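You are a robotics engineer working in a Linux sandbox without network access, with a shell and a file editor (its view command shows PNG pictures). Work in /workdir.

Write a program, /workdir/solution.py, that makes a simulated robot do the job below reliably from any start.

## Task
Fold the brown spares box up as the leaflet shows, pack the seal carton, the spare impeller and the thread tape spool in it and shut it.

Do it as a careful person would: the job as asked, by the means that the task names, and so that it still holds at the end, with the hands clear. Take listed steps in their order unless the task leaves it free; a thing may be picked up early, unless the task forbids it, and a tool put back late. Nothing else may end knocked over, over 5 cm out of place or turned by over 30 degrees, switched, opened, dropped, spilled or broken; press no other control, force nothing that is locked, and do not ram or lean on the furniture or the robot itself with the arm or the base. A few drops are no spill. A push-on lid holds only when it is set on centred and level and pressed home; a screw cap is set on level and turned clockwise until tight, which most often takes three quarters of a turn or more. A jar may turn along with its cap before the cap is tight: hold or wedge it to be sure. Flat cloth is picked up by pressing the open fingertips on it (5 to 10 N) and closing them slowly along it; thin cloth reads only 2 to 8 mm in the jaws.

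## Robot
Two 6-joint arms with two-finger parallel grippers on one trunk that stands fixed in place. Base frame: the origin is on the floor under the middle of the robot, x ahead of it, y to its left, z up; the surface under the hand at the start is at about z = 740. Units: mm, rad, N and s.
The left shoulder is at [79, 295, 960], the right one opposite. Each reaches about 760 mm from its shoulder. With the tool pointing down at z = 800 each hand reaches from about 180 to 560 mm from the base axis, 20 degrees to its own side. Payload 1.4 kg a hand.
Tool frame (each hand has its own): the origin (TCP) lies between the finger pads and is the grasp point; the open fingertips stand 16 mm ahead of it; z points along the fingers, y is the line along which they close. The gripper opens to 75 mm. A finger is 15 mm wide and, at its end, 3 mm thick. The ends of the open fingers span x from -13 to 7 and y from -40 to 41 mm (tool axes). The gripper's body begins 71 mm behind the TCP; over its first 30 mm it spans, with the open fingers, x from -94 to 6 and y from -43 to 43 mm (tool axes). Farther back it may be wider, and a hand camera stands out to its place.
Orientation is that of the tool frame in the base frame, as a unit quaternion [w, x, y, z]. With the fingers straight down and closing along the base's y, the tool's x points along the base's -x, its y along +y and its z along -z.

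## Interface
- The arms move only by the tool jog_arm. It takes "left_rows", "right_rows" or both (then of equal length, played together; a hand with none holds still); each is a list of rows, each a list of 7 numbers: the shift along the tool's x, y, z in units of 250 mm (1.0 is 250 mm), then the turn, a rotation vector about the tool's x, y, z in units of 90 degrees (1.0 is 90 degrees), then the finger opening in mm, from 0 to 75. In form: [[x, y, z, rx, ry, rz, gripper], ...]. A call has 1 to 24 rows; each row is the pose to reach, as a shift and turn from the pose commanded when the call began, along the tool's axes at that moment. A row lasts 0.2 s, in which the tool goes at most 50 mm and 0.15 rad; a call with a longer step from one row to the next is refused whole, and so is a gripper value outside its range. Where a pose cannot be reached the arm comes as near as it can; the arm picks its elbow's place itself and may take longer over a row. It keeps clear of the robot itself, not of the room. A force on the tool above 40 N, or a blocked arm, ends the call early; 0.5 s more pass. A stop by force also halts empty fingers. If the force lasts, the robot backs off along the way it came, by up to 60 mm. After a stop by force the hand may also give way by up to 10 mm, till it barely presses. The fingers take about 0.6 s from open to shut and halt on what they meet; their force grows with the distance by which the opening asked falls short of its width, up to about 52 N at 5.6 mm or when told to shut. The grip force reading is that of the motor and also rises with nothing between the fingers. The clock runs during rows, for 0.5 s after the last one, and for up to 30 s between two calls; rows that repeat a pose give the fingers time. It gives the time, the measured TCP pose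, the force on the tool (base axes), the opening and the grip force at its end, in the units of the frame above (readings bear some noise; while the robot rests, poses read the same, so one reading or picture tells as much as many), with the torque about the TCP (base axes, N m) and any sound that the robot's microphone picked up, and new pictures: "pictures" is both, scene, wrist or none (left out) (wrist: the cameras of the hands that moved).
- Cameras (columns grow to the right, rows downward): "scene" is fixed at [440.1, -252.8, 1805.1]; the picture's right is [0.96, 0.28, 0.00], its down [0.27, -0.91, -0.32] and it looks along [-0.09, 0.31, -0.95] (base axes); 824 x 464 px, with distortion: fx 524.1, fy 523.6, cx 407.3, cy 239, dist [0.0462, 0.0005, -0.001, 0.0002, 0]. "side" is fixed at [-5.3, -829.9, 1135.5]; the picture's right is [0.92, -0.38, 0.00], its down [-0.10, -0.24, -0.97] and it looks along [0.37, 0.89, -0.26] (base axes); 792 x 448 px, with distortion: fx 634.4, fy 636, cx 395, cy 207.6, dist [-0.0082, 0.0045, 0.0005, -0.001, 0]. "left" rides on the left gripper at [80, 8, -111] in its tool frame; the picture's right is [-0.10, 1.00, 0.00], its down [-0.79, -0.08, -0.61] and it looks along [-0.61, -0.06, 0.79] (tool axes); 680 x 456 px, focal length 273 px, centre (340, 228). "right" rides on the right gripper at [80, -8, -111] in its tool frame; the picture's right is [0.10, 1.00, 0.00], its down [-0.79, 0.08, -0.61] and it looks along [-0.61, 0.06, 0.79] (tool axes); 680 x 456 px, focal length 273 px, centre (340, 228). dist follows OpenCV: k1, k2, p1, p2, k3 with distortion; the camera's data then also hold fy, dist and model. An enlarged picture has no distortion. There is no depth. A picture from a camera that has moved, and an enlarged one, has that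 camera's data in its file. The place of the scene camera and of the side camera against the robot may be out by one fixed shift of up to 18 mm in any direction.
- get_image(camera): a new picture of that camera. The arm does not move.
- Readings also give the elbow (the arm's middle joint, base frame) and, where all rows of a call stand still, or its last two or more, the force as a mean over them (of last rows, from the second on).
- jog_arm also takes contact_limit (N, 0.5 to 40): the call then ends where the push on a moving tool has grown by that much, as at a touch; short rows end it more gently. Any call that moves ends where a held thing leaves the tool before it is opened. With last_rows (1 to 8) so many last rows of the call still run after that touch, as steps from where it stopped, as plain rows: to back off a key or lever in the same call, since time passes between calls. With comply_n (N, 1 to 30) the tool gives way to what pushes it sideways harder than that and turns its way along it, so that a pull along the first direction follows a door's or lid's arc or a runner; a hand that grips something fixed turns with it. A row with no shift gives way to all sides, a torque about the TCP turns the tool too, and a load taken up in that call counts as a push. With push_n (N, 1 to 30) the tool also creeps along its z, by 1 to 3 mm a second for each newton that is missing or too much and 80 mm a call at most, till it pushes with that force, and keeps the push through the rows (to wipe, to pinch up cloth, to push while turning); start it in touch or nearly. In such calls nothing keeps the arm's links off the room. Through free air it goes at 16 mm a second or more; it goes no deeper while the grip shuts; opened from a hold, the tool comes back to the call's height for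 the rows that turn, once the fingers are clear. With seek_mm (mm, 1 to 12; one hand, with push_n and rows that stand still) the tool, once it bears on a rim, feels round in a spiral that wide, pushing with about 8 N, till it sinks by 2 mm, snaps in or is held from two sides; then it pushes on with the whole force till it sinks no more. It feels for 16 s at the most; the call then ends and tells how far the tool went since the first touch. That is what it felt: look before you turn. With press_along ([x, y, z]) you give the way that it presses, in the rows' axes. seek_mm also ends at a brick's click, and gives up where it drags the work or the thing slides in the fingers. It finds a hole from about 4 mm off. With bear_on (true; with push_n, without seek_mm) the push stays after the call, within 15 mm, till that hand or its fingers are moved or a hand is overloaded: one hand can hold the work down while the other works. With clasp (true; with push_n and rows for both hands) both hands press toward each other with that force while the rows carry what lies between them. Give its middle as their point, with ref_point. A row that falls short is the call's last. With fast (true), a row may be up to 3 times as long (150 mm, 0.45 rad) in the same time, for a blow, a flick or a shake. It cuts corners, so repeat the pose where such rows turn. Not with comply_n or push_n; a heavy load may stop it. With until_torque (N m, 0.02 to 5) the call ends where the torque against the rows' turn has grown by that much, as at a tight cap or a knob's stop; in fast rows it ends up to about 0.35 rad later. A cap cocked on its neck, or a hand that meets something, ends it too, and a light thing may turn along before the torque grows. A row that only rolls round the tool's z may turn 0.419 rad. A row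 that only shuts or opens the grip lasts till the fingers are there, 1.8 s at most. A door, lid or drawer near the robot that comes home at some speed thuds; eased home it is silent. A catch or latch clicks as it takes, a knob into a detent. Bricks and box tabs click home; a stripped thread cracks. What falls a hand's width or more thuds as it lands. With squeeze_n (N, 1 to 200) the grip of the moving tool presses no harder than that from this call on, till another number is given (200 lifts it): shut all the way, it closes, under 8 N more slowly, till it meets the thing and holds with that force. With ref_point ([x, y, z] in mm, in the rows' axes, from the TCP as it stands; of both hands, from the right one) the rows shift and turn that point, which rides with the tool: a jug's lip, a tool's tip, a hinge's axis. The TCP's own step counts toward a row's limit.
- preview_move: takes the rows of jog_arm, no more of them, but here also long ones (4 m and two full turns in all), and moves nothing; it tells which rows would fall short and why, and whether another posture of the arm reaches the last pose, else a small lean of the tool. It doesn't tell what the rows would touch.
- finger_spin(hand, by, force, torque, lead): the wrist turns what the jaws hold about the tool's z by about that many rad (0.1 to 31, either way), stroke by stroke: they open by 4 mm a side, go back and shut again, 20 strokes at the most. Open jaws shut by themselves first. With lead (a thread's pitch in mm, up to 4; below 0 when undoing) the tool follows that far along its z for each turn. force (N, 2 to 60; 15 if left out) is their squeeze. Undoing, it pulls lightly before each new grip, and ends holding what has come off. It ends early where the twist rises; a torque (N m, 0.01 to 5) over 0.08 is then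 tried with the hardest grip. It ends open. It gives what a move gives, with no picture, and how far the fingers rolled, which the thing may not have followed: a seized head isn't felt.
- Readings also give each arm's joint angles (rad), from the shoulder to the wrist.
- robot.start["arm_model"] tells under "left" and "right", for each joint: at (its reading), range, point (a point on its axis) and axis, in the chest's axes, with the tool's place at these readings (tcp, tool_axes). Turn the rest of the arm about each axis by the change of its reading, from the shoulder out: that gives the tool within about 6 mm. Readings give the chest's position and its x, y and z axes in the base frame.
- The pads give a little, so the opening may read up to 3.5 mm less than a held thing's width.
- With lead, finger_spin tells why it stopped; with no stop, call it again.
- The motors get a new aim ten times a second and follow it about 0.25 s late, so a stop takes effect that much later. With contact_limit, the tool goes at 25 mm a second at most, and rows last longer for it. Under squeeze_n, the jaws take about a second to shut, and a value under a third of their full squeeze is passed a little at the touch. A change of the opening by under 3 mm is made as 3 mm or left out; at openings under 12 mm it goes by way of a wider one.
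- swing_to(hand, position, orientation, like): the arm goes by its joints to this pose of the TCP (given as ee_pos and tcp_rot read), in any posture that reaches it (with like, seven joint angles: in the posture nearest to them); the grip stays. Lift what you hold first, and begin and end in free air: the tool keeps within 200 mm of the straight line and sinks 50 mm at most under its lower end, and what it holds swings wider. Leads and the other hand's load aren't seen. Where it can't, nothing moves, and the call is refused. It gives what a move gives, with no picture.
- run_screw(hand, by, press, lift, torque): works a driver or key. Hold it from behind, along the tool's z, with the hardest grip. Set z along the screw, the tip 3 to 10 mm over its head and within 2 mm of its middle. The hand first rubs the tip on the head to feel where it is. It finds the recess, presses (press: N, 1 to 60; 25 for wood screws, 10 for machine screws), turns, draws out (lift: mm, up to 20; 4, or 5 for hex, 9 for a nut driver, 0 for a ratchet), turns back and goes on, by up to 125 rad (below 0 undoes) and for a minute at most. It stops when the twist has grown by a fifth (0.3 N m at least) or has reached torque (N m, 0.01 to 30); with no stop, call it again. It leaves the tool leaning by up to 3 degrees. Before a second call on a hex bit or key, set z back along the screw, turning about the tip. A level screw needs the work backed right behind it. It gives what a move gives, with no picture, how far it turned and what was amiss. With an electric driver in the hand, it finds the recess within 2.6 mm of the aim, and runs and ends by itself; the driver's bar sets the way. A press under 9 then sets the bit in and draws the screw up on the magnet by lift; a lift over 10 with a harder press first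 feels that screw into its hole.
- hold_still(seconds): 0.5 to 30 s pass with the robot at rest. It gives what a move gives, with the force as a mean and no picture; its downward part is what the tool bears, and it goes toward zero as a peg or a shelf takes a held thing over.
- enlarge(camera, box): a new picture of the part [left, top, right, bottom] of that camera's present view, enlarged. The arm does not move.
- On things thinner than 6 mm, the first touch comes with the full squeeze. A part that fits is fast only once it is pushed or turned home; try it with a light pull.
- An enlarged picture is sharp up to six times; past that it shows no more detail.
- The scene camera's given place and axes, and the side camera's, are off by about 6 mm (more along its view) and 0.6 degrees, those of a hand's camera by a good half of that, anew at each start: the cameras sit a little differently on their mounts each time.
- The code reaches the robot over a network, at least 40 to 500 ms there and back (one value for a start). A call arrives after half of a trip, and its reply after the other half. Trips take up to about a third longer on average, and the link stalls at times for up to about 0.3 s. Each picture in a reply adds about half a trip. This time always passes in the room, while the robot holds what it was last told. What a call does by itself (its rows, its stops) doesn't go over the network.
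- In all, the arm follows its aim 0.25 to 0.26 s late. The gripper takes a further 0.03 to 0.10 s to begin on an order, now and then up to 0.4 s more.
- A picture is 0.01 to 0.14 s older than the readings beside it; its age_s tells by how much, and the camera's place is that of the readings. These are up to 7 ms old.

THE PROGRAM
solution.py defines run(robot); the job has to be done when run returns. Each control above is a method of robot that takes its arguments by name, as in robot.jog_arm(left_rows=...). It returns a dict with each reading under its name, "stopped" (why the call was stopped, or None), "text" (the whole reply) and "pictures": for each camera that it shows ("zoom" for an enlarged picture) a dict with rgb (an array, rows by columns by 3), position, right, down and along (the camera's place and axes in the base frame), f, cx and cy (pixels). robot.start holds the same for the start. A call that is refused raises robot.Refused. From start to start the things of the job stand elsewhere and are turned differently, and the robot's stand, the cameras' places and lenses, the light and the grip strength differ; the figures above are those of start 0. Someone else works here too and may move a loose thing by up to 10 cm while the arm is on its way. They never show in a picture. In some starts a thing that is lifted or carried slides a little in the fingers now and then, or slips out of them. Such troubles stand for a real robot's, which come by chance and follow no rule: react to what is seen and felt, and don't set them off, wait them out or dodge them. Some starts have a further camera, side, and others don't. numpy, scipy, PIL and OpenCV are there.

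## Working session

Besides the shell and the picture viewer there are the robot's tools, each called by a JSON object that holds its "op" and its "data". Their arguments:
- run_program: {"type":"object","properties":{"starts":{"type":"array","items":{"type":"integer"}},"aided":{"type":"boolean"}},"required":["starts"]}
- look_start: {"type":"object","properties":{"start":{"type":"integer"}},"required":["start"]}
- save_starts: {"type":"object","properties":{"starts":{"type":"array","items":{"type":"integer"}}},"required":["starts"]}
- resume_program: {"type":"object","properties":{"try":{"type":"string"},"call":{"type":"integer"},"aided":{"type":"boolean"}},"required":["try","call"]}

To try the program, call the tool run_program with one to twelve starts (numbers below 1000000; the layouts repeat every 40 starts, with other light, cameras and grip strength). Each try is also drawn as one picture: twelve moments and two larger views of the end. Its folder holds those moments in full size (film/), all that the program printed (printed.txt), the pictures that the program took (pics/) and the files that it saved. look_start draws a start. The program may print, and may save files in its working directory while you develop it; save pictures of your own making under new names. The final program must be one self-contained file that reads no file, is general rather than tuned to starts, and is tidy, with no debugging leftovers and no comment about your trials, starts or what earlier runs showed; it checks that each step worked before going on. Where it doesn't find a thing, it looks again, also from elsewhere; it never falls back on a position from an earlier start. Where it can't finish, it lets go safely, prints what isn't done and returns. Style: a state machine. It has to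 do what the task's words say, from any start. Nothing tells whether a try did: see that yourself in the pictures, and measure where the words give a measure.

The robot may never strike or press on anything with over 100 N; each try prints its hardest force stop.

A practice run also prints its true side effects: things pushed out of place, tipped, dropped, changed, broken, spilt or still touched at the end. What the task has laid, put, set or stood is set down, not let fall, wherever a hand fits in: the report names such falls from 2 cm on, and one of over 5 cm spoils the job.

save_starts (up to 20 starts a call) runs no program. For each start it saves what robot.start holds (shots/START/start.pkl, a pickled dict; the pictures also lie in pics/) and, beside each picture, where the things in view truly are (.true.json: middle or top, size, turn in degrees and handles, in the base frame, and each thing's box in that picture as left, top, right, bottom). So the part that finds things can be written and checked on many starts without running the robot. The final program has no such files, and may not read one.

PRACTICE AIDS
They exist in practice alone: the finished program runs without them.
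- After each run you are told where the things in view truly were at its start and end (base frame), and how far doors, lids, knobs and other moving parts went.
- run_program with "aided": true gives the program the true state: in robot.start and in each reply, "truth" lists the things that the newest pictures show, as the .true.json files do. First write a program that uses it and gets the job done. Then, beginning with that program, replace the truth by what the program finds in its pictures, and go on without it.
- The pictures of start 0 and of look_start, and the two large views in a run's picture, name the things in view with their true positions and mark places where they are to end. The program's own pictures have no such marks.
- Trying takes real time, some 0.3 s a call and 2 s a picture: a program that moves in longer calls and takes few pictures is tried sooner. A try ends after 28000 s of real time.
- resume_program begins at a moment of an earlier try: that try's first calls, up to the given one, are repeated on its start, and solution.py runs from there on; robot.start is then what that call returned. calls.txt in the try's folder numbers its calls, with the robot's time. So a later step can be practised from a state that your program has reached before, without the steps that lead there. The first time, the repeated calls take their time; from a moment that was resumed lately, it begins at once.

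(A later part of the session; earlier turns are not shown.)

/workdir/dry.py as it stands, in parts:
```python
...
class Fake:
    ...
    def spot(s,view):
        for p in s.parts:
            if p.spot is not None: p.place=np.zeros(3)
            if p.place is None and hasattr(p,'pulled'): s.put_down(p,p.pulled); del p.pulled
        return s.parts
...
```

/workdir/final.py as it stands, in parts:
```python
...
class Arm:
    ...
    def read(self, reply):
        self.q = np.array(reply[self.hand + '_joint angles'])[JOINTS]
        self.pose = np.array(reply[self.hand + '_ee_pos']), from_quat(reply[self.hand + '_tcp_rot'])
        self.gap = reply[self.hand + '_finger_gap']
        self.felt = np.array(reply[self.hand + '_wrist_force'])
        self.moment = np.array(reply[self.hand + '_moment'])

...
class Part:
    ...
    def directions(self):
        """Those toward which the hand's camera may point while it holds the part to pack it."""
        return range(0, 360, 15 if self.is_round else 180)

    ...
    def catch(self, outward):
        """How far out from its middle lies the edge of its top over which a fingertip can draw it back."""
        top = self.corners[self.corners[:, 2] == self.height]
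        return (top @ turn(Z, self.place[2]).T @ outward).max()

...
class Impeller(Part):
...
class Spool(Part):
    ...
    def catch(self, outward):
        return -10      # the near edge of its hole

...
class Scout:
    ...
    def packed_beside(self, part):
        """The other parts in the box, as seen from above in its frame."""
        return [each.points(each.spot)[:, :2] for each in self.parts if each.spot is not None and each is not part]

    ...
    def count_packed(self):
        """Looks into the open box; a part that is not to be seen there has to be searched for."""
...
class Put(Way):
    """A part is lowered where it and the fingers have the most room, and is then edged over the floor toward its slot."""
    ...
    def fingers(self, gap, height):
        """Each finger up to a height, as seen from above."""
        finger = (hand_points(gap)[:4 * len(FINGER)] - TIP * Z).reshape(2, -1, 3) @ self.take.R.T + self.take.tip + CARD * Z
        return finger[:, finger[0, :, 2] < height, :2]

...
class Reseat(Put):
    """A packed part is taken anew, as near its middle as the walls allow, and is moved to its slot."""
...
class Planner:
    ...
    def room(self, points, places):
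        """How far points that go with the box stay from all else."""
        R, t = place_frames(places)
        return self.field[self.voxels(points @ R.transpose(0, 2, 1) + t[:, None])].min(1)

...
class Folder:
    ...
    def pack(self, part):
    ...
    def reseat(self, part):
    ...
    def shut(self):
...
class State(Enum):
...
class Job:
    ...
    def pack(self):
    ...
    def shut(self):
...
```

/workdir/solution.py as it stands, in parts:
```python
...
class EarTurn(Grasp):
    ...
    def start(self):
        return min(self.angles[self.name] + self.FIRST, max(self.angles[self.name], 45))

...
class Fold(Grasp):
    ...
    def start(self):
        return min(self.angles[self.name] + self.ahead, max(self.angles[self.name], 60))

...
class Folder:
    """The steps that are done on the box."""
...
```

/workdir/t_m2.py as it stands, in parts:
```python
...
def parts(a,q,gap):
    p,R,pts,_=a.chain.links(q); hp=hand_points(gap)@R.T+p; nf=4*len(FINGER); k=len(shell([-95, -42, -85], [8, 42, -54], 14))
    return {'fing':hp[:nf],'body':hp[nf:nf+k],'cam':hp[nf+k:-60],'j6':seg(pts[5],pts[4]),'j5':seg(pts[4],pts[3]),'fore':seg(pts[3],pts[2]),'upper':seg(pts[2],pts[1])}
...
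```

View /workdir/m.png

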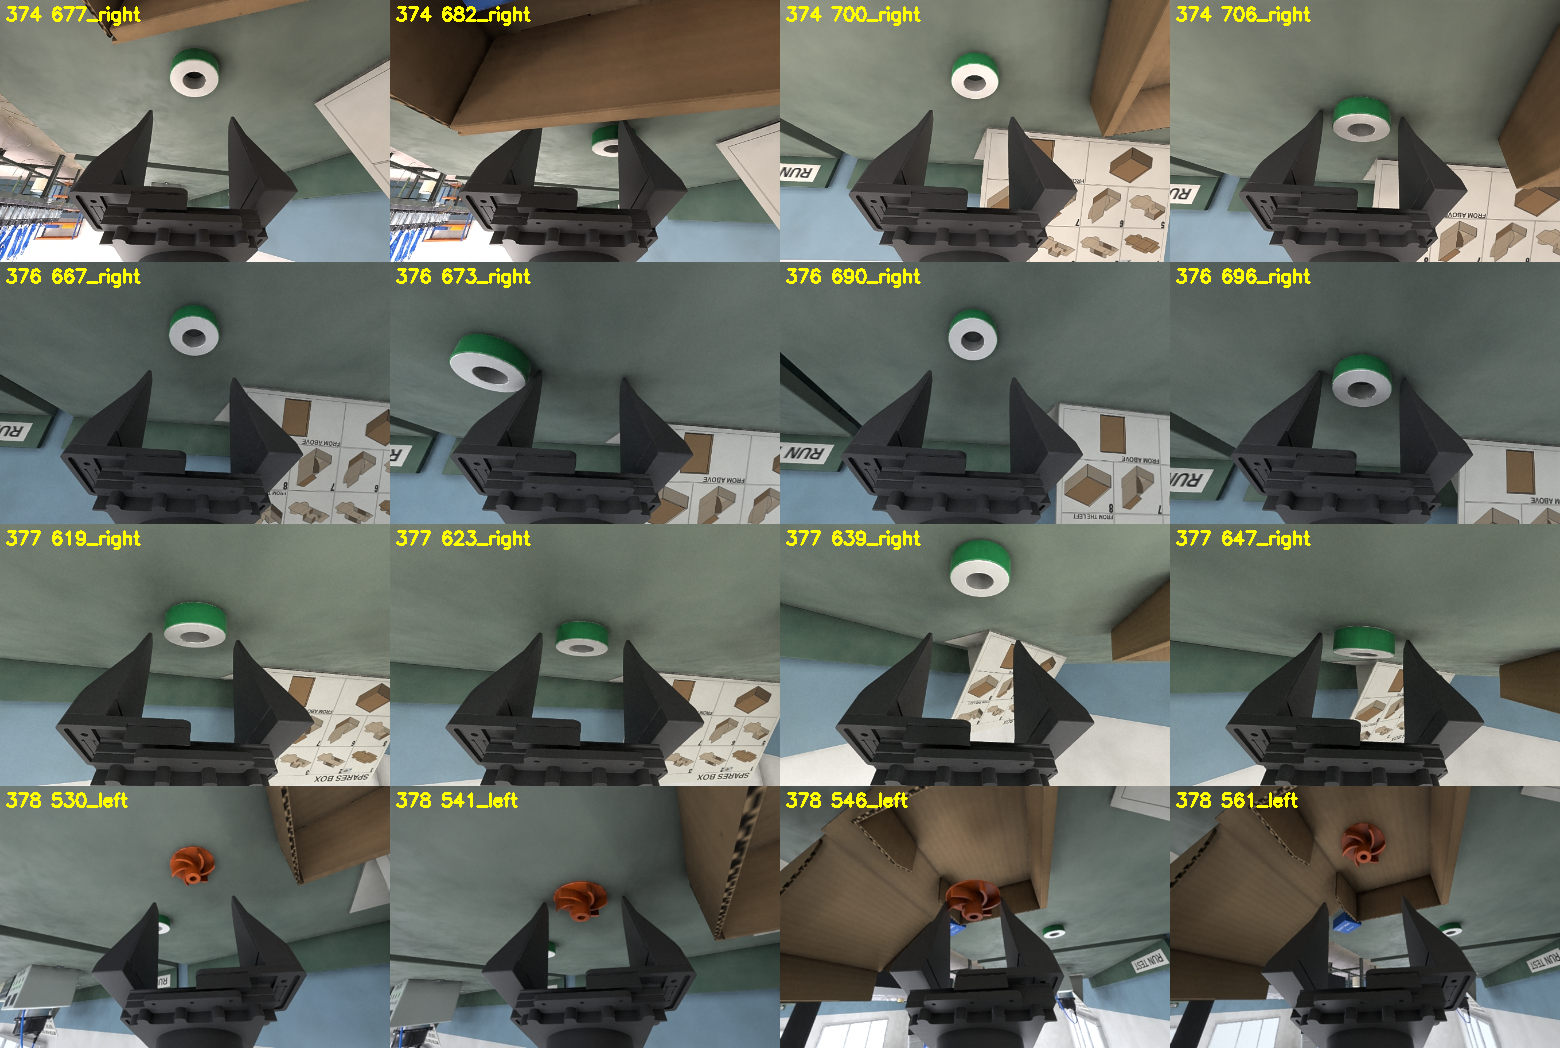

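```bash
cd /workdir && grep -n "^class \|in_the_way\|packed_beside\|\.spot\b\|count_packed" solution.py; awk '/^class Part/,/^class Belief|^class Rig|^class Scout/' solution.py | head -170
```

```text
28:class Trouble(Exception):
225:class Chain:
304:class Arm:
336:class View:
461:class Belief:
652:class Rig:
977:class Part:
984:        self.spot = None        # its place in the box frame, once it is packed
1004:    def in_the_way(self):
1006:        outline = self.corners[:, :2] @ turn(Z, self.spot[2])[:2, :2].T + self.spot[:2]
1015:        floor = BENCH + CARD * (self.spot is not None)
1079:class Carton(Part):
1090:class Impeller(Part):
1098:class Spool(Part):
1111:class Scout:
1182:            if part.spot is not None:
1183:                part.place = np.array([*(R[:2, :2] @ part.spot[:2] + t[:2]), part.spot[2] + yaw])
1202:            if inside or part.spot is None:     # a packed part is sought outside only once it has been missed in the box
1209:        part.place, part.spot = place, spot
1214:    def packed_beside(self, part):
1216:        return [each.points(each.spot)[:, :2] for each in self.parts if each.spot is not None and each is not part]
1253:    def count_packed(self):
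1326:class Way:
1343:class Across(Way):
1373:class Pinch(Across):
1383:class Swing(Across):
1400:class Stand(Swing):
1407:class Grasp(Way):
1428:class Handle(Grasp):
1443:class EarTurn(Grasp):
1468:class Fold(Grasp):
1497:class WallGrasp(Way):
1512:class Tip(WallGrasp):
1540:class Shut(Way):
1579:class PressShut(Shut):
1586:class Hold(Way):
1607:class Roll(Across):
1655:class Take:
1667:class Put(Way):
1687:        self.spot, self.final = np.array([*spots[best], 0]), np.array([*final, 0])
1699:        return self.take.pose(self.spot if spot is None else spot, CARD + up - BENCH)
1702:        return [(self.pose(up, spot), self.gap) for spot in (self.spot, self.final) for up in (self.ABOVE, 0)]
1705:class Reseat(Put):
1713:        spot = np.clip(part.spot[:2], self.WALLS[0] - fingers.min((0, 1)), self.WALLS[1] - fingers.max((0, 1)))
1714:        along, across = np.abs(turn(Z, rad(-direction))[:2, :2] @ (spot - part.spot[:2]))
1717:        self.lands = np.array([part.slot[0], max(part.spot[1], part.slot[1]), 0])
1718:        self.spot = np.array([*spot, 0])
1719:        self.final = self.spot + (self.lands - part.spot) * [1, 1, 0]
1733:class Planner:
1961:class Carrier:
2131:        loose = [part for part in self.scout.parts if part.place is not None and part.spot is None]
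2136:class Folder:
2607:        ways = [Put(part, direction, lean, needed[lean], scout.packed_beside(part)) for lean in needed if needed[lean]
2631:        ways = [Reseat(part, direction, lean, self.scout.packed_beside(part)) for lean in Put.LEANS
2696:class State(Enum):
2710:class Job:
2800:            if part.spot is None:
2803:        self.scout.count_packed()
2804:        if any(part.spot is None for part in self.scout.parts):
2807:            if part.in_the_way() and self.folder.reseated[part] < 3:
class Part:
    """A thing to be packed. The jaws close along its y; its place is its x, y and yaw."""

    name, corners, slot, is_round = '', None, None, True

    def __init__(self):
        self.place = None
        self.spot = None        # its place in the box frame, once it is packed
        self.aside = None       # where it was laid out of the way
        self.missed = []        # places at which a hand looked for it in vain
        self.corners = np.array(self.corners, float)
        self.width, self.height = np.ptp(self.corners[:, 1:], axis=0)
        footprint = fill(outline_of(self.corners)[:, :2], 6)
        self.body = np.vstack([np.insert(footprint, 2, z, axis=1) for z in np.linspace(0, self.height, 4)])

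    def coloured(self, view):
        """Where a picture has this part's colours."""
        raise NotImplementedError

    def glares(self, view):
        """Where a picture may show this part with a lamp's glare on it."""
        return False

    def directions(self):
        """Those toward which the hand's camera may point while it holds the part to pack it."""
        return range(0, 360, 15 if self.is_round else 180)

    def in_the_way(self):
        """Whether it is packed where a wing or the flap has to come down."""
        outline = self.corners[:, :2] @ turn(Z, self.spot[2])[:2, :2].T + self.spot[:2]
        return abs(outline[:, 0]).max() > 77.5 or outline[:, 1].min() < -52

    def catch(self, outward):
        """How far out from its middle lies the edge of its top over which a fingertip can draw it back."""
        top = self.corners[self.corners[:, 2] == self.height]
        return (top @ turn(Z, self.place[2]).T @ outward).max()

    def points(self, place, shape=None):
        floor = BENCH + CARD * (self.spot is not None)
        return (self.body if shape is None else shape) @ turn(Z, place[2]).T + [*place[:2], floor]

    def outline(self, view, camera, place):
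        return cv2.convexHull(view.pixels(self.points(place, self.corners), *camera).clip(-3e3, 3e3).astype('f4'))[:, 0]

    def share_shown(self, view, camera, mask):
        """How much of the part shows in its colours where it is expected."""
        outline = self.outline(view, camera, self.place).round().astype('i4')
        inside = cv2.fillConvexPoly(np.zeros_like(view.hidden), outline, 1) > 0
        return (mask & inside).sum() / (inside.sum() + 50)

    def lies_near(self, place, distance):
        return self.place is not None and place is not None and np.linalg.norm(place[:2] - self.place[:2]) < distance

    def may_lie_at(self, place, view, bounds):
        """Whether a patch of the part's colour at this place deserves belief; the floor may look the same."""
        misleading = view.camera not in HANDS and any(np.linalg.norm(place[:2] - missed[:2]) < 25 for missed in self.missed)
        on_bench = (place[:2] > bounds[0] + (-20, 10)).all() and (place[:2] < bounds[1] + 20).all()
        return on_bench and not misleading and (self.place is None or self.lies_near(place, 150))

    def find(self, view, camera, bounds, mask, screened, others):
        """The part's place in a picture, or None; it is not to be found where one of the other parts lies."""
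        against = np.where(screened, 0, np.where((view.card > 0) | self.glares(view), .3, 1)).astype('f4')
        patches = cv2.morphologyEx(mask.astype('u1'), cv2.MORPH_CLOSE, np.ones((3, 3)))
        _, labels, stats, middles = cv2.connectedComponentsWithStats(patches)
        best = .55, None
        for label in 1 + np.flatnonzero(stats[1:, 4] > 40):
            place = np.array([*view.on_plane(middles[label], BENCH + self.height / 2, *camera)[:2], 0])
            if self.may_lie_at(place, view, bounds):
                score, place = self.fit(view, camera, (mask & (labels == label)) - against, place)
                if not any(each.lies_near(place, 25) for each in others):
                    best = max(best, (score + .3 * (score > .55 and self.lies_near(place, 25)), place),
                               key=lambda entry: entry[0])
        return best[1]

    def fit(self, view, camera, evidence, place):
        """Lays the part's outline over a patch of its colour; gives how well they agree, and the place."""
        hull = self.outline(view, camera, place)
        size = np.ptp(hull, axis=0).max()
        if not (.25 < (evidence > 0).sum() / (cv2.contourArea(hull) + 1) < 1.6 and size < 300):
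            return 0, place
        scale, corner = 60 / size, hull.mean(0) - size
        patch = cv2.warpAffine(evidence, np.c_[scale * np.eye(2), -scale * corner], (120, 120))

        def inside(place):
            corners = np.round((self.outline(view, camera, place) - corner) * scale * 16).astype('i4')
            return cv2.fillConvexPoly(np.zeros((120, 120), 'u1'), corners, 1, shift=4) > 0

        def best_of(places):
            return max(places, key=lambda place: patch[inside(place)].sum())

        moves = np.eye(3)[:2] if self.is_round else np.diag([1, 1, .04])
        for step in (6, 4, 3, 2, 2, 1, 1, .5, .5):
            if step > 2 and not self.is_round:
                place = best_of([place + yaw * Z for yaw in rad(np.arange(-90, 90, 10))])
            for move in moves:
                place = best_of([place + k * step * move for k in (0, -1, 1, -2, 2)])
        covered = inside(place)
        hits, spilt = patch[covered].clip(0).sum(), patch[~covered].clip(0).sum()
        misses = -patch[covered].clip(None, 0).sum()
        return hits / (hits + misses + spilt + 1) * (hits > .4 * covered.sum()), place


class Carton(Part):
    name, slot, is_round = 'seal carton', (-53, -12), False
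    corners = list(product((-20, 20), (-27.5, 27.5), (0, 24)))

    def coloured(self, view):
        return (view.blue > .12) & (view.blue - view.red > .24)

    def glares(self, view):
        return (view.blue - view.red > .1) | (view.light > 5.4)


class Impeller(Part):
    name, slot = 'spare impeller', (-5, 29)
    corners = circle(26, 0) + circle(25, 11) + circle(7, 22)

    def coloured(self, view):
        return view.red > .42


class Spool(Part):
    name, slot = 'thread tape spool', (44, -16)
    corners = circle(27, 0) + circle(27, 18)

    def catch(self, outward):
        return -10      # the near edge of its hole

    def coloured(self, view):
        around = cv2.morphologyEx(view.light, cv2.MORPH_OPEN, np.ones((21, 21) if view.camera == 'scene' else (71, 71)))
        bright = view.light > np.maximum(around + .33, np.median(view.light[view.hidden == 0]) + .27)
        return bright & (abs(view.red - view.blue) < .27) | (view.red < -.33) & (view.blue < -.17)


class Scout:
```

```bash
cd /workdir && awk '/^class Take/,/^class Shut/' solution.py | head -130; grep -n -A22 "def count_packed" solution.py; grep -n -A8 "def packed_beside" solution.py;  grep -n -A14 "def put_down" solution.py; grep -n -A32 "def spot_parts" solution.py
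```

```text
class Take:
    """The jaws round a part; the direction of the hand's camera is in the part's frame."""

    def __init__(self, direction, lean):
        self.direction, self.lean = direction, lean
        self.tip = 6 * abs(sin(lean)) * Z - 8 * sin(lean) * heading(direction)      # their low corners by the part's middle
        self.R = upright(heading(direction), lean)

    def pose(self, place, up=0):
        return turn(Z, place[2]) @ self.tip + [*place[:2], BENCH + up], turn(Z, place[2]) @ self.R


class Put(Way):
    """A part is lowered where it and the fingers have the most room, and is then edged over the floor toward its slot."""

    WALLS = np.array([(-85, -58), (85, 63)])
    SHIFTS = np.mgrid[-10:11:2, -24:25:2].reshape(2, -1).T
    LEANS, ABOVE, LOWEST = (0, 15, 24), 73, -1
    touches = ('L', 'R', 'F', 'T', 'I', 'LF', 'RF', 'LB', 'RB')

    def __init__(self, part, direction, lean, reserved, others):
        self.take, self.gap = Take(direction, lean), part.width + 8
        self.hands, self.reserved = list(reserved), reserved
        shut, spots = self.fingers(part.width, 61), part.slot + self.SHIFTS
        final = np.clip(part.slot, self.WALLS[0] - shut.min((0, 1)), self.WALLS[1] - shut.max((0, 1)))
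        moving = np.vstack([*self.fingers(self.gap - 4, 61), part.body[:, :2]])
        to_walls = np.minimum(spots + moving.min(0) - self.WALLS[0], self.WALLS[1] - spots - moving.max(0)).min(1)
        to_parts = np.min([to_walls] + [gap_between(shape, fixed, spots) for fixed in others
                                        for shape in (*self.fingers(self.gap, 24), part.body[:, :2])], 0)
        costs = 3 * (8 - to_walls).clip(0) + 2 * (6 - to_parts).clip(0) + 99 * (to_walls < 5)
        costs += .1 * np.abs(spots - final).sum(1)
        best = np.argmin(costs)
        self.spot, self.final = np.array([*spots[best], 0]), np.array([*final, 0])
        self.lands = self.final     # where the part comes to lie
        self.cost = costs[best] + np.abs(final - part.slot) @ [1.2, .7] + .1 * abs(lean)
        self.grade = min(int(self.cost / 20), 2)
        self.fits = to_walls[best] >= 5 and abs(final[0] - part.slot[0]) < 2 and abs(final[1] - part.slot[1]) < 14

    def fingers(self, gap, height):
        """Each finger up to a height, as seen from above."""
        finger = (hand_points(gap)[:4 * len(FINGER)] - TIP * Z).reshape(2, -1, 3) @ self.take.R.T + self.take.tip + CARD * Z
        return finger[:, finger[0, :, 2] < height, :2]

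    def pose(self, up=0, spot=None):
        return self.take.pose(self.spot if spot is None else spot, CARD + up - BENCH)

    def keys(self):
        return [(self.pose(up, spot), self.gap) for spot in (self.spot, self.final) for up in (self.ABOVE, 0)]


class Reseat(Put):
    """A packed part is taken anew, as near its middle as the walls allow, and is moved to its slot."""

    LOWEST = 4

    def __init__(self, part, direction, lean, others):
        self.take, self.gap = Take(direction, lean), part.width + 10
        fingers = self.fingers(self.gap, 55)
        spot = np.clip(part.spot[:2], self.WALLS[0] - fingers.min((0, 1)), self.WALLS[1] - fingers.max((0, 1)))
        along, across = np.abs(turn(Z, rad(-direction))[:2, :2] @ (spot - part.spot[:2]))
        room = min([8] + [gap_between(shape, fixed, spot[None])[0] for fixed in others
                          for shape in self.fingers(self.gap, 20)])
        self.lands = np.array([part.slot[0], max(part.spot[1], part.slot[1]), 0])
        self.spot = np.array([*spot, 0])
        self.final = self.spot + (self.lands - part.spot) * [1, 1, 0]
        self.cost = along + 3 * across + 2 * (8 - room) + .1 * abs(lean)
        self.fits = along < (6 if part.is_round else 14) and across < 4 and room > 0


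def place_frames(places):
    """Rotations and shifts of box frames from rows of x, y and yaw."""
    c, s, zero = np.cos(places[:, 2]), np.sin(places[:, 2]), np.zeros(len(places))
    return np.stack([c, -s, zero, s, c, zero, zero, zero, zero + 1], -1).reshape(-1, 3, 3), np.c_[places[:, :2],
                                                                                                  zero + BENCH]


# ---------------------------------------------------------------- where to do a step

class Planner:
    """Finds a hand and a way for a step, a place for the box at which there is one, and a route to that place."""

    AXES = np.arange(220, 680, 20), np.arange(-380, 580, 20), rad(np.arange(0, 360, 10))
    CORNER, VOXEL, VOXELS = np.array([-100, -800, BENCH]), 8, (140, 200, 48)
    LEVER = np.array([1, 1, 170])       # a turn of one radian counts as so many millimetres

    def __init__(self, rig, scout):
        self.rig, self.belief, self.scout = rig, rig.belief, scout
        self.field = self.things = None
        self.chosen, self.failed = [], []       # hands with their ways
        self.barred = []                        # places to which no hand can slide the box from where it is

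    def note_failure(self):
        self.failed, self.chosen = self.failed + self.chosen, []

    def failures(self, hand, way):
        """How often much the same way has gone wrong."""
        return sum(hand == h and np.linalg.norm(way.tips[0] - w.tips[0]) < 25
                   and np.trace(way.turns[0].T @ w.turns[0]) > 2.98 for h, w in self.failed)

    def voxels(self, points):
        cells = np.clip((points - self.CORNER) / self.VOXEL + .5, 0, np.array(self.VOXELS) - 1).astype(int)
        return tuple(np.moveaxis(cells, -1, 0))

    def map_room(self):
        """Maps how far each point lies from the robot's trunk and from the things on the bench."""
        empty, self.things = np.ones(self.VOXELS, bool), cKDTree(np.vstack([self.CORNER, *self.rig.obstacles.values()]))
        empty[self.voxels(self.things.data)] = False
        points = np.moveaxis(np.indices(self.VOXELS), 0, -1) * self.VOXEL + self.CORNER
        self.field = np.minimum(distance_transform_edt(empty) * self.VOXEL, trunk_distance(points))

    def room(self, points, places):
        """How far points that go with the box stay from all else."""
        R, t = place_frames(places)
        return self.field[self.voxels(points @ R.transpose(0, 2, 1) + t[:, None])].min(1)

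    def on_bench(self, places, points):
        """How far points that go with the box stay within the bench's near edges."""
        R, t = place_frames(places)
        return ((R[:, :2, :2] @ np.transpose(points)).min(2) + t[:, :2] - self.scout.bench[0]).min(1)

    def free(self, places):
        """How much room the box has at these places; too little where it would not lie safely on the bench."""
        points = panel_points(self.belief.angles())
        points = np.vstack([points[::60], outline_of(points), outline_of(points[points[:, 2] < 12], 20)])
        return np.minimum(self.on_bench(places, PANELS['base'][3] + PANELS['B'][3]) + 46, self.room(points, places))

    def distance_from(self, tree, places):
        """How far the box at these places stays from some points, up to 40 mm."""
        R, t = place_frames(places)
        points = panel_points(self.belief.angles())[::11] @ R.transpose(0, 2, 1) + t[:, None]
1253:    def count_packed(self):
1254-        """Looks into the open box; a part that is not to be seen there has to be searched for."""
1255-        missing, middle = set(self.parts), self.belief.box()[1]
1256-        for hand in (self.nearer_hand(middle), other(self.nearer_hand(middle))):
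1257-            views = self.viewpoints(hand, middle)
1258-            while missing and (view := next(views, None)):
1259-                if self.belief.explain([view]):
1260-                    missing -= set(self.spot_parts(view))
1261-        missing -= set(self.spot_parts(self.rig.overview()))
1262-        for part in missing:
1263-            self.put_down(part, None)
1264-
1265-    def locate(self, part):
1266-        """Searches the bench and the box for a part whose place is not known."""
1267-        if part.place is not None:
1268-            return
1269-        for hand in HANDS:
1270-            self.rig.park(hand)
1271-        if part in self.spot_parts(self.rig.overview()):
1272-            return
1273-        targets = [self.belief.box()[1]]
1274-        targets += [np.array([*self.bench[0] + (x, y), BENCH]) for y in (160, 420, 700, 980) for x in (130, 380)]
1275-        for count, target in product((1, 3), targets):
1214:    def packed_beside(self, part):
1215-        """The other parts in the box, as seen from above in its frame."""
1216-        return [each.points(each.spot)[:, :2] for each in self.parts if each.spot is not None and each is not part]
1217-
1218-    def viewpoints(self, hand, target):
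1219-        """Takes a hand to one pose after the other from which its camera sees a point of the bench."""
1220-        chain = self.rig.arms[hand].chain
1221-        self.rig.park(other(hand))
1222-        for swerve, back, up in ((0, 60, 160), (40, 110, 150), (-40, 110, 150), (0, 220, 200), (0, 60, 230)):
1207:    def put_down(self, part, place, spot=None):
1208-        """Notes where a part lies: on the bench, in the box, or, with no place, nowhere that is known."""
1209-        part.place, part.spot = place, spot
1210-        self.rig.obstacles.pop(part.name, None)
1211-        if place is not None and spot is None:
1212-            self.rig.obstacles[part.name] = part.points(place)
1213-
1214-    def packed_beside(self, part):
1215-        """The other parts in the box, as seen from above in its frame."""
1216-        return [each.points(each.spot)[:, :2] for each in self.parts if each.spot is not None and each is not part]
1217-
1218-    def viewpoints(self, hand, target):
1219-        """Takes a hand to one pose after the other from which its camera sees a point of the bench."""
1220-        chain = self.rig.arms[hand].chain
1221-        self.rig.park(other(hand))
1177:    def spot_parts(self, view):
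1178-        """Notes the places of those parts that a picture shows, and gives these parts."""
1179-        camera, (R, t), yaw, seen = self.belief.camera(view), self.belief.box(), self.belief.x[Belief.BOX][2], []
1180-        masks, screened = self.masks(view, camera)
1181-        for part, mask in zip(self.parts, masks):
1182-            if part.spot is not None:
1183-                part.place = np.array([*(R[:2, :2] @ part.spot[:2] + t[:2]), part.spot[2] + yaw])
1184-                share = part.share_shown(view, camera, mask)
1185-                # it is there, but does not show its exact place
1186-                if share > .12 and (share < .6 or view.camera not in HANDS):
1187-                    seen.append(part)
1188-                    continue
1189-            elif any(each.lies_near(part.place, 25) for each in self.surer_than(part)):
1190-                self.put_down(part, None)
1191-            place = part.find(view, camera, self.bench, mask, screened, self.surer_than(part))
1192-            if place is None:
1193-                continue
1194-            if part.lies_near(place, 18) and view.camera not in HANDS and part.share_shown(view, camera,
1195-                                                                                           view.hidden > 0) > .1:
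1196-                place = part.place.copy()       # half hidden, but still there
1197-            if part.place is not None:      # of the yaws that look alike, the nearest
1198-                place[2] = part.place[2] + (not part.is_round) * ((place[2] - part.place[2] + np.pi / 2) % np.pi
1199-                                                                  - np.pi / 2)
1200-            spot = np.array([*(place[:2] - t[:2]) @ R[:2, :2], place[2] - yaw])
1201-            inside = self.belief.angles()['F'] > 80 and (abs(spot[:2]) < (80, 60)).all()
1202-            if inside or part.spot is None:     # a packed part is sought outside only once it has been missed in the box
1203-                self.put_down(part, place, spot if inside else None)
1204-                seen.append(part)
1205-        return seen
1206-
1207-    def put_down(self, part, place, spot=None):
1208-        """Notes where a part lies: on the bench, in the box, or, with no place, nowhere that is known."""
1209-        part.place, part.spot = place, spot
```

```bash
cd /workdir; grep -n -B1 -A18 "^class Reseat" job.py; grep -n -A16 "    def pack(self):" job.py; grep -n -A5 "def in_the_way" sv.py job.py; grep -n -A14 "^def gap_between" solution.py
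```

```text
429-
430:class Reseat(Put):
431-    """A packed part is taken anew, as near its middle as the walls allow, and is moved to its slot."""
432-
433-    LOWEST = 4
434-
435-    def __init__(self, part, direction, lean, others):
436-        self.take, self.gap = Take(direction, lean), part.width + 10
437-        fingers = self.fingers(self.gap, 55)
438-        spot = np.clip(part.spot[:2], self.WALLS[0] - fingers.min((0, 1)), self.WALLS[1] - fingers.max((0, 1)))
439-        along, across = np.abs(turn(Z, rad(-direction))[:2, :2] @ (spot - part.spot[:2]))
440-        room = min([8] + [gap_between(shape, fixed, spot[None])[0] for fixed in others for shape in self.fingers(self.gap, 20)])
441-        self.lands = np.array([part.slot[0], max(part.spot[1], part.slot[1]), 0])
442-        self.spot = np.array([*spot, 0])
443-        self.final = self.spot + (self.lands - part.spot) * [1, 1, 0]
444-        self.cost = along + 3 * across + 2 * (8 - room) + .1 * abs(lean)
445-        self.fits = along < (6 if part.is_round else 14) and across < 4 and room > 0
446-        self.label = ('reseat', part.name, direction, lean, self.spot[:2], self.final[:2], round(room, 1))
447-
448-
1540:    def pack(self):
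1541-        for part in self.scout.parts:
1542-            self.scout.locate(part)
1543-            if part.spot is None:
1544-                self.folder.pack(part)
1545-                return State.PACK
1546-        self.scout.count_packed()
1547-        if any(part.spot is None for part in self.scout.parts):
1548-            return State.PACK
1549-        for part in self.scout.parts:
1550-            if part.in_the_way() and self.folder.reseated[part] < 3:
1551-                self.folder.reseat(part)
1552-                return State.PACK
1553-        return State.SHUT
1554-
1555-    def shut(self):
1556-        if self.folder.tight:
sv.py:77:    def in_the_way(self):
sv.py-78-        """Whether it is packed where a wing or the flap has to come down."""
sv.py-79-        outline = self.corners[:, :2] @ turn(Z, self.spot[2])[:2, :2].T + self.spot[:2]
sv.py-80-        return abs(outline[:, 0]).max() > 77.5 or outline[:, 1].min() < -52
sv.py-81-
sv.py-82-    def catch(self, outward):
1320:def gap_between(moving, fixed, shifts):
1321-    """How far a convex shape in the plane stays from another one at each of its shifts; less than 0 where they overlap."""
1322-    normals = ray(np.arange(0, 360, 15))
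1323-    return (shifts @ normals + (moving @ normals).min(0) - (fixed @ normals).max(0)).max(1)
1324-
1325-
1326-class Way:
1327-    """One way to do a step: its cost, its telling poses with their finger openings, and the panels it touches."""
1328-
1329-    cost, hands, touches = 0, HANDS, ()
1330-    grade = 0       # a way of a higher grade is less sure, and is taken only if no place near by allows a lower one
1331-    rests = both_halves([(62, -50), (62, 50)])      # points that need the bench under them
1332-    held = None     # how many of the poses are taken while the other hand holds the box
1333-    still = None    # how many of the poses are taken before the box goes along with the hand
1334-    outcomes = ()   # crease angles that it may leave behind when it goes wrong
```

```bash
cd /workdir && cmp solution.py cand_131.py && echo "solution == cand_131" && python build.py && cmp final.py cand_131.py && echo "sources == cand_131"; ls runs | tail -3
```

```text
solution == cand_131
2849 lines
sources == cand_131
132_start376
132_start377
132_start378
```

```bash
cd /workdir && cp job.py job_131.py && cp sv.py sv_131.py && python - <<'E'
s=open('job.py').read()
old="""        self.lands = np.array([part.slot[0], max(part.spot[1], part.slot[1]), 0])
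        self.spot = np.array([*spot, 0])
        self.final = self.spot + (self.lands - part.spot) * [1, 1, 0]
        self.cost = along + 3 * across + 2 * (8 - room) + .1 * abs(lean)
"""
new="""        shut = self.fingers(part.width, 55)
        wanted = spot - part.spot[:2] + [part.slot[0], max(part.spot[1], part.slot[1])]
        final = np.clip(wanted, self.WALLS[0] - shut.min((0, 1)), self.WALLS[1] - shut.max((0, 1)))
        self.spot, self.final = np.array([*spot, 0]), np.array([*final, 0])
        self.lands = (part.spot + self.final - self.spot) * [1, 1, 0]
        self.cost = along + 3 * across + 2 * (8 - room) + np.abs(final - wanted).sum() + .1 * abs(lean)
"""
assert s.count(old)==1; s=s.replace(old,new)
old="""                self.folder.pack(part)
                return State.PACK
        self.scout.count_packed()
"""
new="""                self.folder.pack(part)
                return State.PACK
            if part.astray() and not self.scout.packed_beside(part) and self.folder.reseated[part] < 2:
                self.folder.reseat(part)
                return State.PACK
        self.scout.count_packed()
"""
assert s.count(old)==1; s=s.replace(old,new); open('job.py','w').write(s)
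s=open('sv.py').read()
old="""    def catch(self, outward):
        \"\"\"How far out"""
new="""    def astray(self):
        \"\"\"Whether it lies so far from its slot in the box that it may take up another part's room.\"\"\"
        return np.linalg.norm(self.spot[:2] - self.slot) > 27

"""+old
assert s.count(old)==1; open('sv.py','w').write(s.replace(old,new))
E
python build.py && diff final.py cand_131.py; cp final.py cand_133.py
python - <<'E'
import numpy as np, cand_133 as S, cand_131 as O
p=S.Impeller()
print('impeller: fitting ways (best landing) over where it may lie')
for y in (-30,-20,-8,5,20,35):
    row=[]
    for x in (-57,-45,-30,0,30,45,57):
        p.spot=np.array([x,y,0.])
        if not p.astray(): row.append('   in place   '); continue
        w=[k for k in (S.Reseat(p,d,l,[]) for l in S.Put.LEANS for d in p.directions()) if k.fits]
        b=min(w,key=lambda k:k.cost) if w else None
        row.append(f'{len(w):3d} ({b.lands[0]:4.0f},{b.lands[1]:3.0f})' if w else '  0           ')
    print(y,' | '.join(row))
print('carton/spool: change of the end place against cand_131')
for cls,spots in (('Carton',[(-60,-12),(-62,-20),(-53,-28),(-60,5)]),('Spool',[(55,-16),(44,-29),(54,-28)])):
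    for sp in spots:
        out=[]
        for M in (O,S):
            p=getattr(M,cls)(); p.spot=np.array([*sp,0.])
            w=[k for k in (M.Reseat(p,d,l,[]) for l in M.Put.LEANS for d in p.directions()) if k.fits]
            out.append((len(w), min(w,key=lambda k:k.cost).lands[:2].round(1).tolist() if w else None))
        print(cls,sp,out)
E
```

```text
2858 lines
1009,1012d1008
<     def astray(self):
<         """Whether it lies so far from its slot in the box that it may take up another part's room."""
<         return np.linalg.norm(self.spot[:2] - self.slot) > 27
< 
1721,1726c1717,1720
<         shut = self.fingers(part.width, 55)
<         wanted = spot - part.spot[:2] + [part.slot[0], max(part.spot[1], part.slot[1])]
<         final = np.clip(wanted, self.WALLS[0] - shut.min((0, 1)), self.WALLS[1] - shut.max((0, 1)))
<         self.spot, self.final = np.array([*spot, 0]), np.array([*final, 0])
<         self.lands = (part.spot + self.final - self.spot) * [1, 1, 0]
<         self.cost = along + 3 * across + 2 * (8 - room) + np.abs(final - wanted).sum() + .1 * abs(lean)
---
>         self.lands = np.array([part.slot[0], max(part.spot[1], part.slot[1]), 0])
>         self.spot = np.array([*spot, 0])
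>         self.final = self.spot + (self.lands - part.spot) * [1, 1, 0]
>         self.cost = along + 3 * across + 2 * (8 - room) + .1 * abs(lean)
2808,2810d2801
<                 return State.PACK
<             if part.astray() and not self.scout.packed_beside(part) and self.folder.reseated[part] < 2:
<                 self.folder.reseat(part)
impeller: fitting ways (best landing) over where it may lie
-30   0            |   1 (  -5, -7) |   9 (  -5, 29) |  11 (  -5, 29) |   9 (  -5, 29) |   1 (  -5, -7) |   0           
-20   1 (  -5, -6) |   3 (  -5, -7) |  23 (  -5, 29) |  27 (  -5, 29) |  23 (  -5, 29) |   3 (  -5, -7) |   1 (  -5, -6)
-8   9 (  -5, 21) |  23 (  -5, 21) |  56 (  -5, 29) |  61 (  -5, 29) |  56 (  -5, 29) |  23 (  -5, 21) |   9 (  -5, 21)
5   9 (  -5, 22) |  21 (  -5, 22) |  56 (  -5, 29) |    in place    |  56 (  -5, 29) |  21 (  -5, 22) |   9 (  -5, 22)
20   3 (  -5, 25) |   8 (  -5, 29) |    in place    |    in place    |  32 (  -5, 29) |   8 (  -5, 29) |   3 (  -5, 25)
35   0            |   1 (  -5, 35) |    in place    |    in place    |   9 (  -5, 35) |   1 (  -5, 35) |   0           
carton/spool: change of the end place against cand_131
Carton (-60, -12) [(5, [-53.0, -12.0]), (5, [-53.0, -12.0])]
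Carton (-62, -20) [(0, None), (0, None)]
Carton (-53, -28) [(0, None), (0, None)]
Carton (-60, 5) [(5, [-53.0, 5.0]), (5, [-53.0, 5.0])]
Spool (55, -16) [(1, [44.0, -16.0]), (1, [44.0, -16.0])]
Spool (44, -29) [(1, [44, -16]), (1, [44.0, -16.0])]
Spool (54, -28) [(0, None), (0, None)]
```

```bash
cd /workdir && cp cand_133.py solution.py && cat >> solution.py <<'E'


_pack, _reseat, _run, WRONG = Folder.pack, Folder.reseat, run, []


def wrong_pack(self, part):
    if part.name != 'spare impeller':
        print('pack', part.name, 'with the impeller at', self.scout.parts[0].spot)
        return _pack(self, part)
    part.slot = WRONG[0]
    try:
        return _pack(self, part)
    finally:
        del part.slot


def loud_reseat(self, part):
    print('reseat', part.name, 'from', part.spot.round(0))
    _reseat(self, part)
    print('  now at', part.spot if part.spot is None else part.spot.round(0))


Folder.pack, Folder.reseat = wrong_pack, loud_reseat


def run(robot):
    k = int(abs(sum(robot.start['left_ee_pos']) + sum(robot.start['right_ee_pos'])) * 10) % 4
    WRONG.append([(-44, -16), (44, -16), (0, -22), (-46, -20)][k])
    print('practice: impeller deliberately put at', WRONG[0])
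    _run(robot)
E
python -m py_compile solution.py && grep -n "self.parts = " solution.py
```

```text
1120:        self.bench, self.parts = None, [Impeller(), Carton(), Spool()]
```

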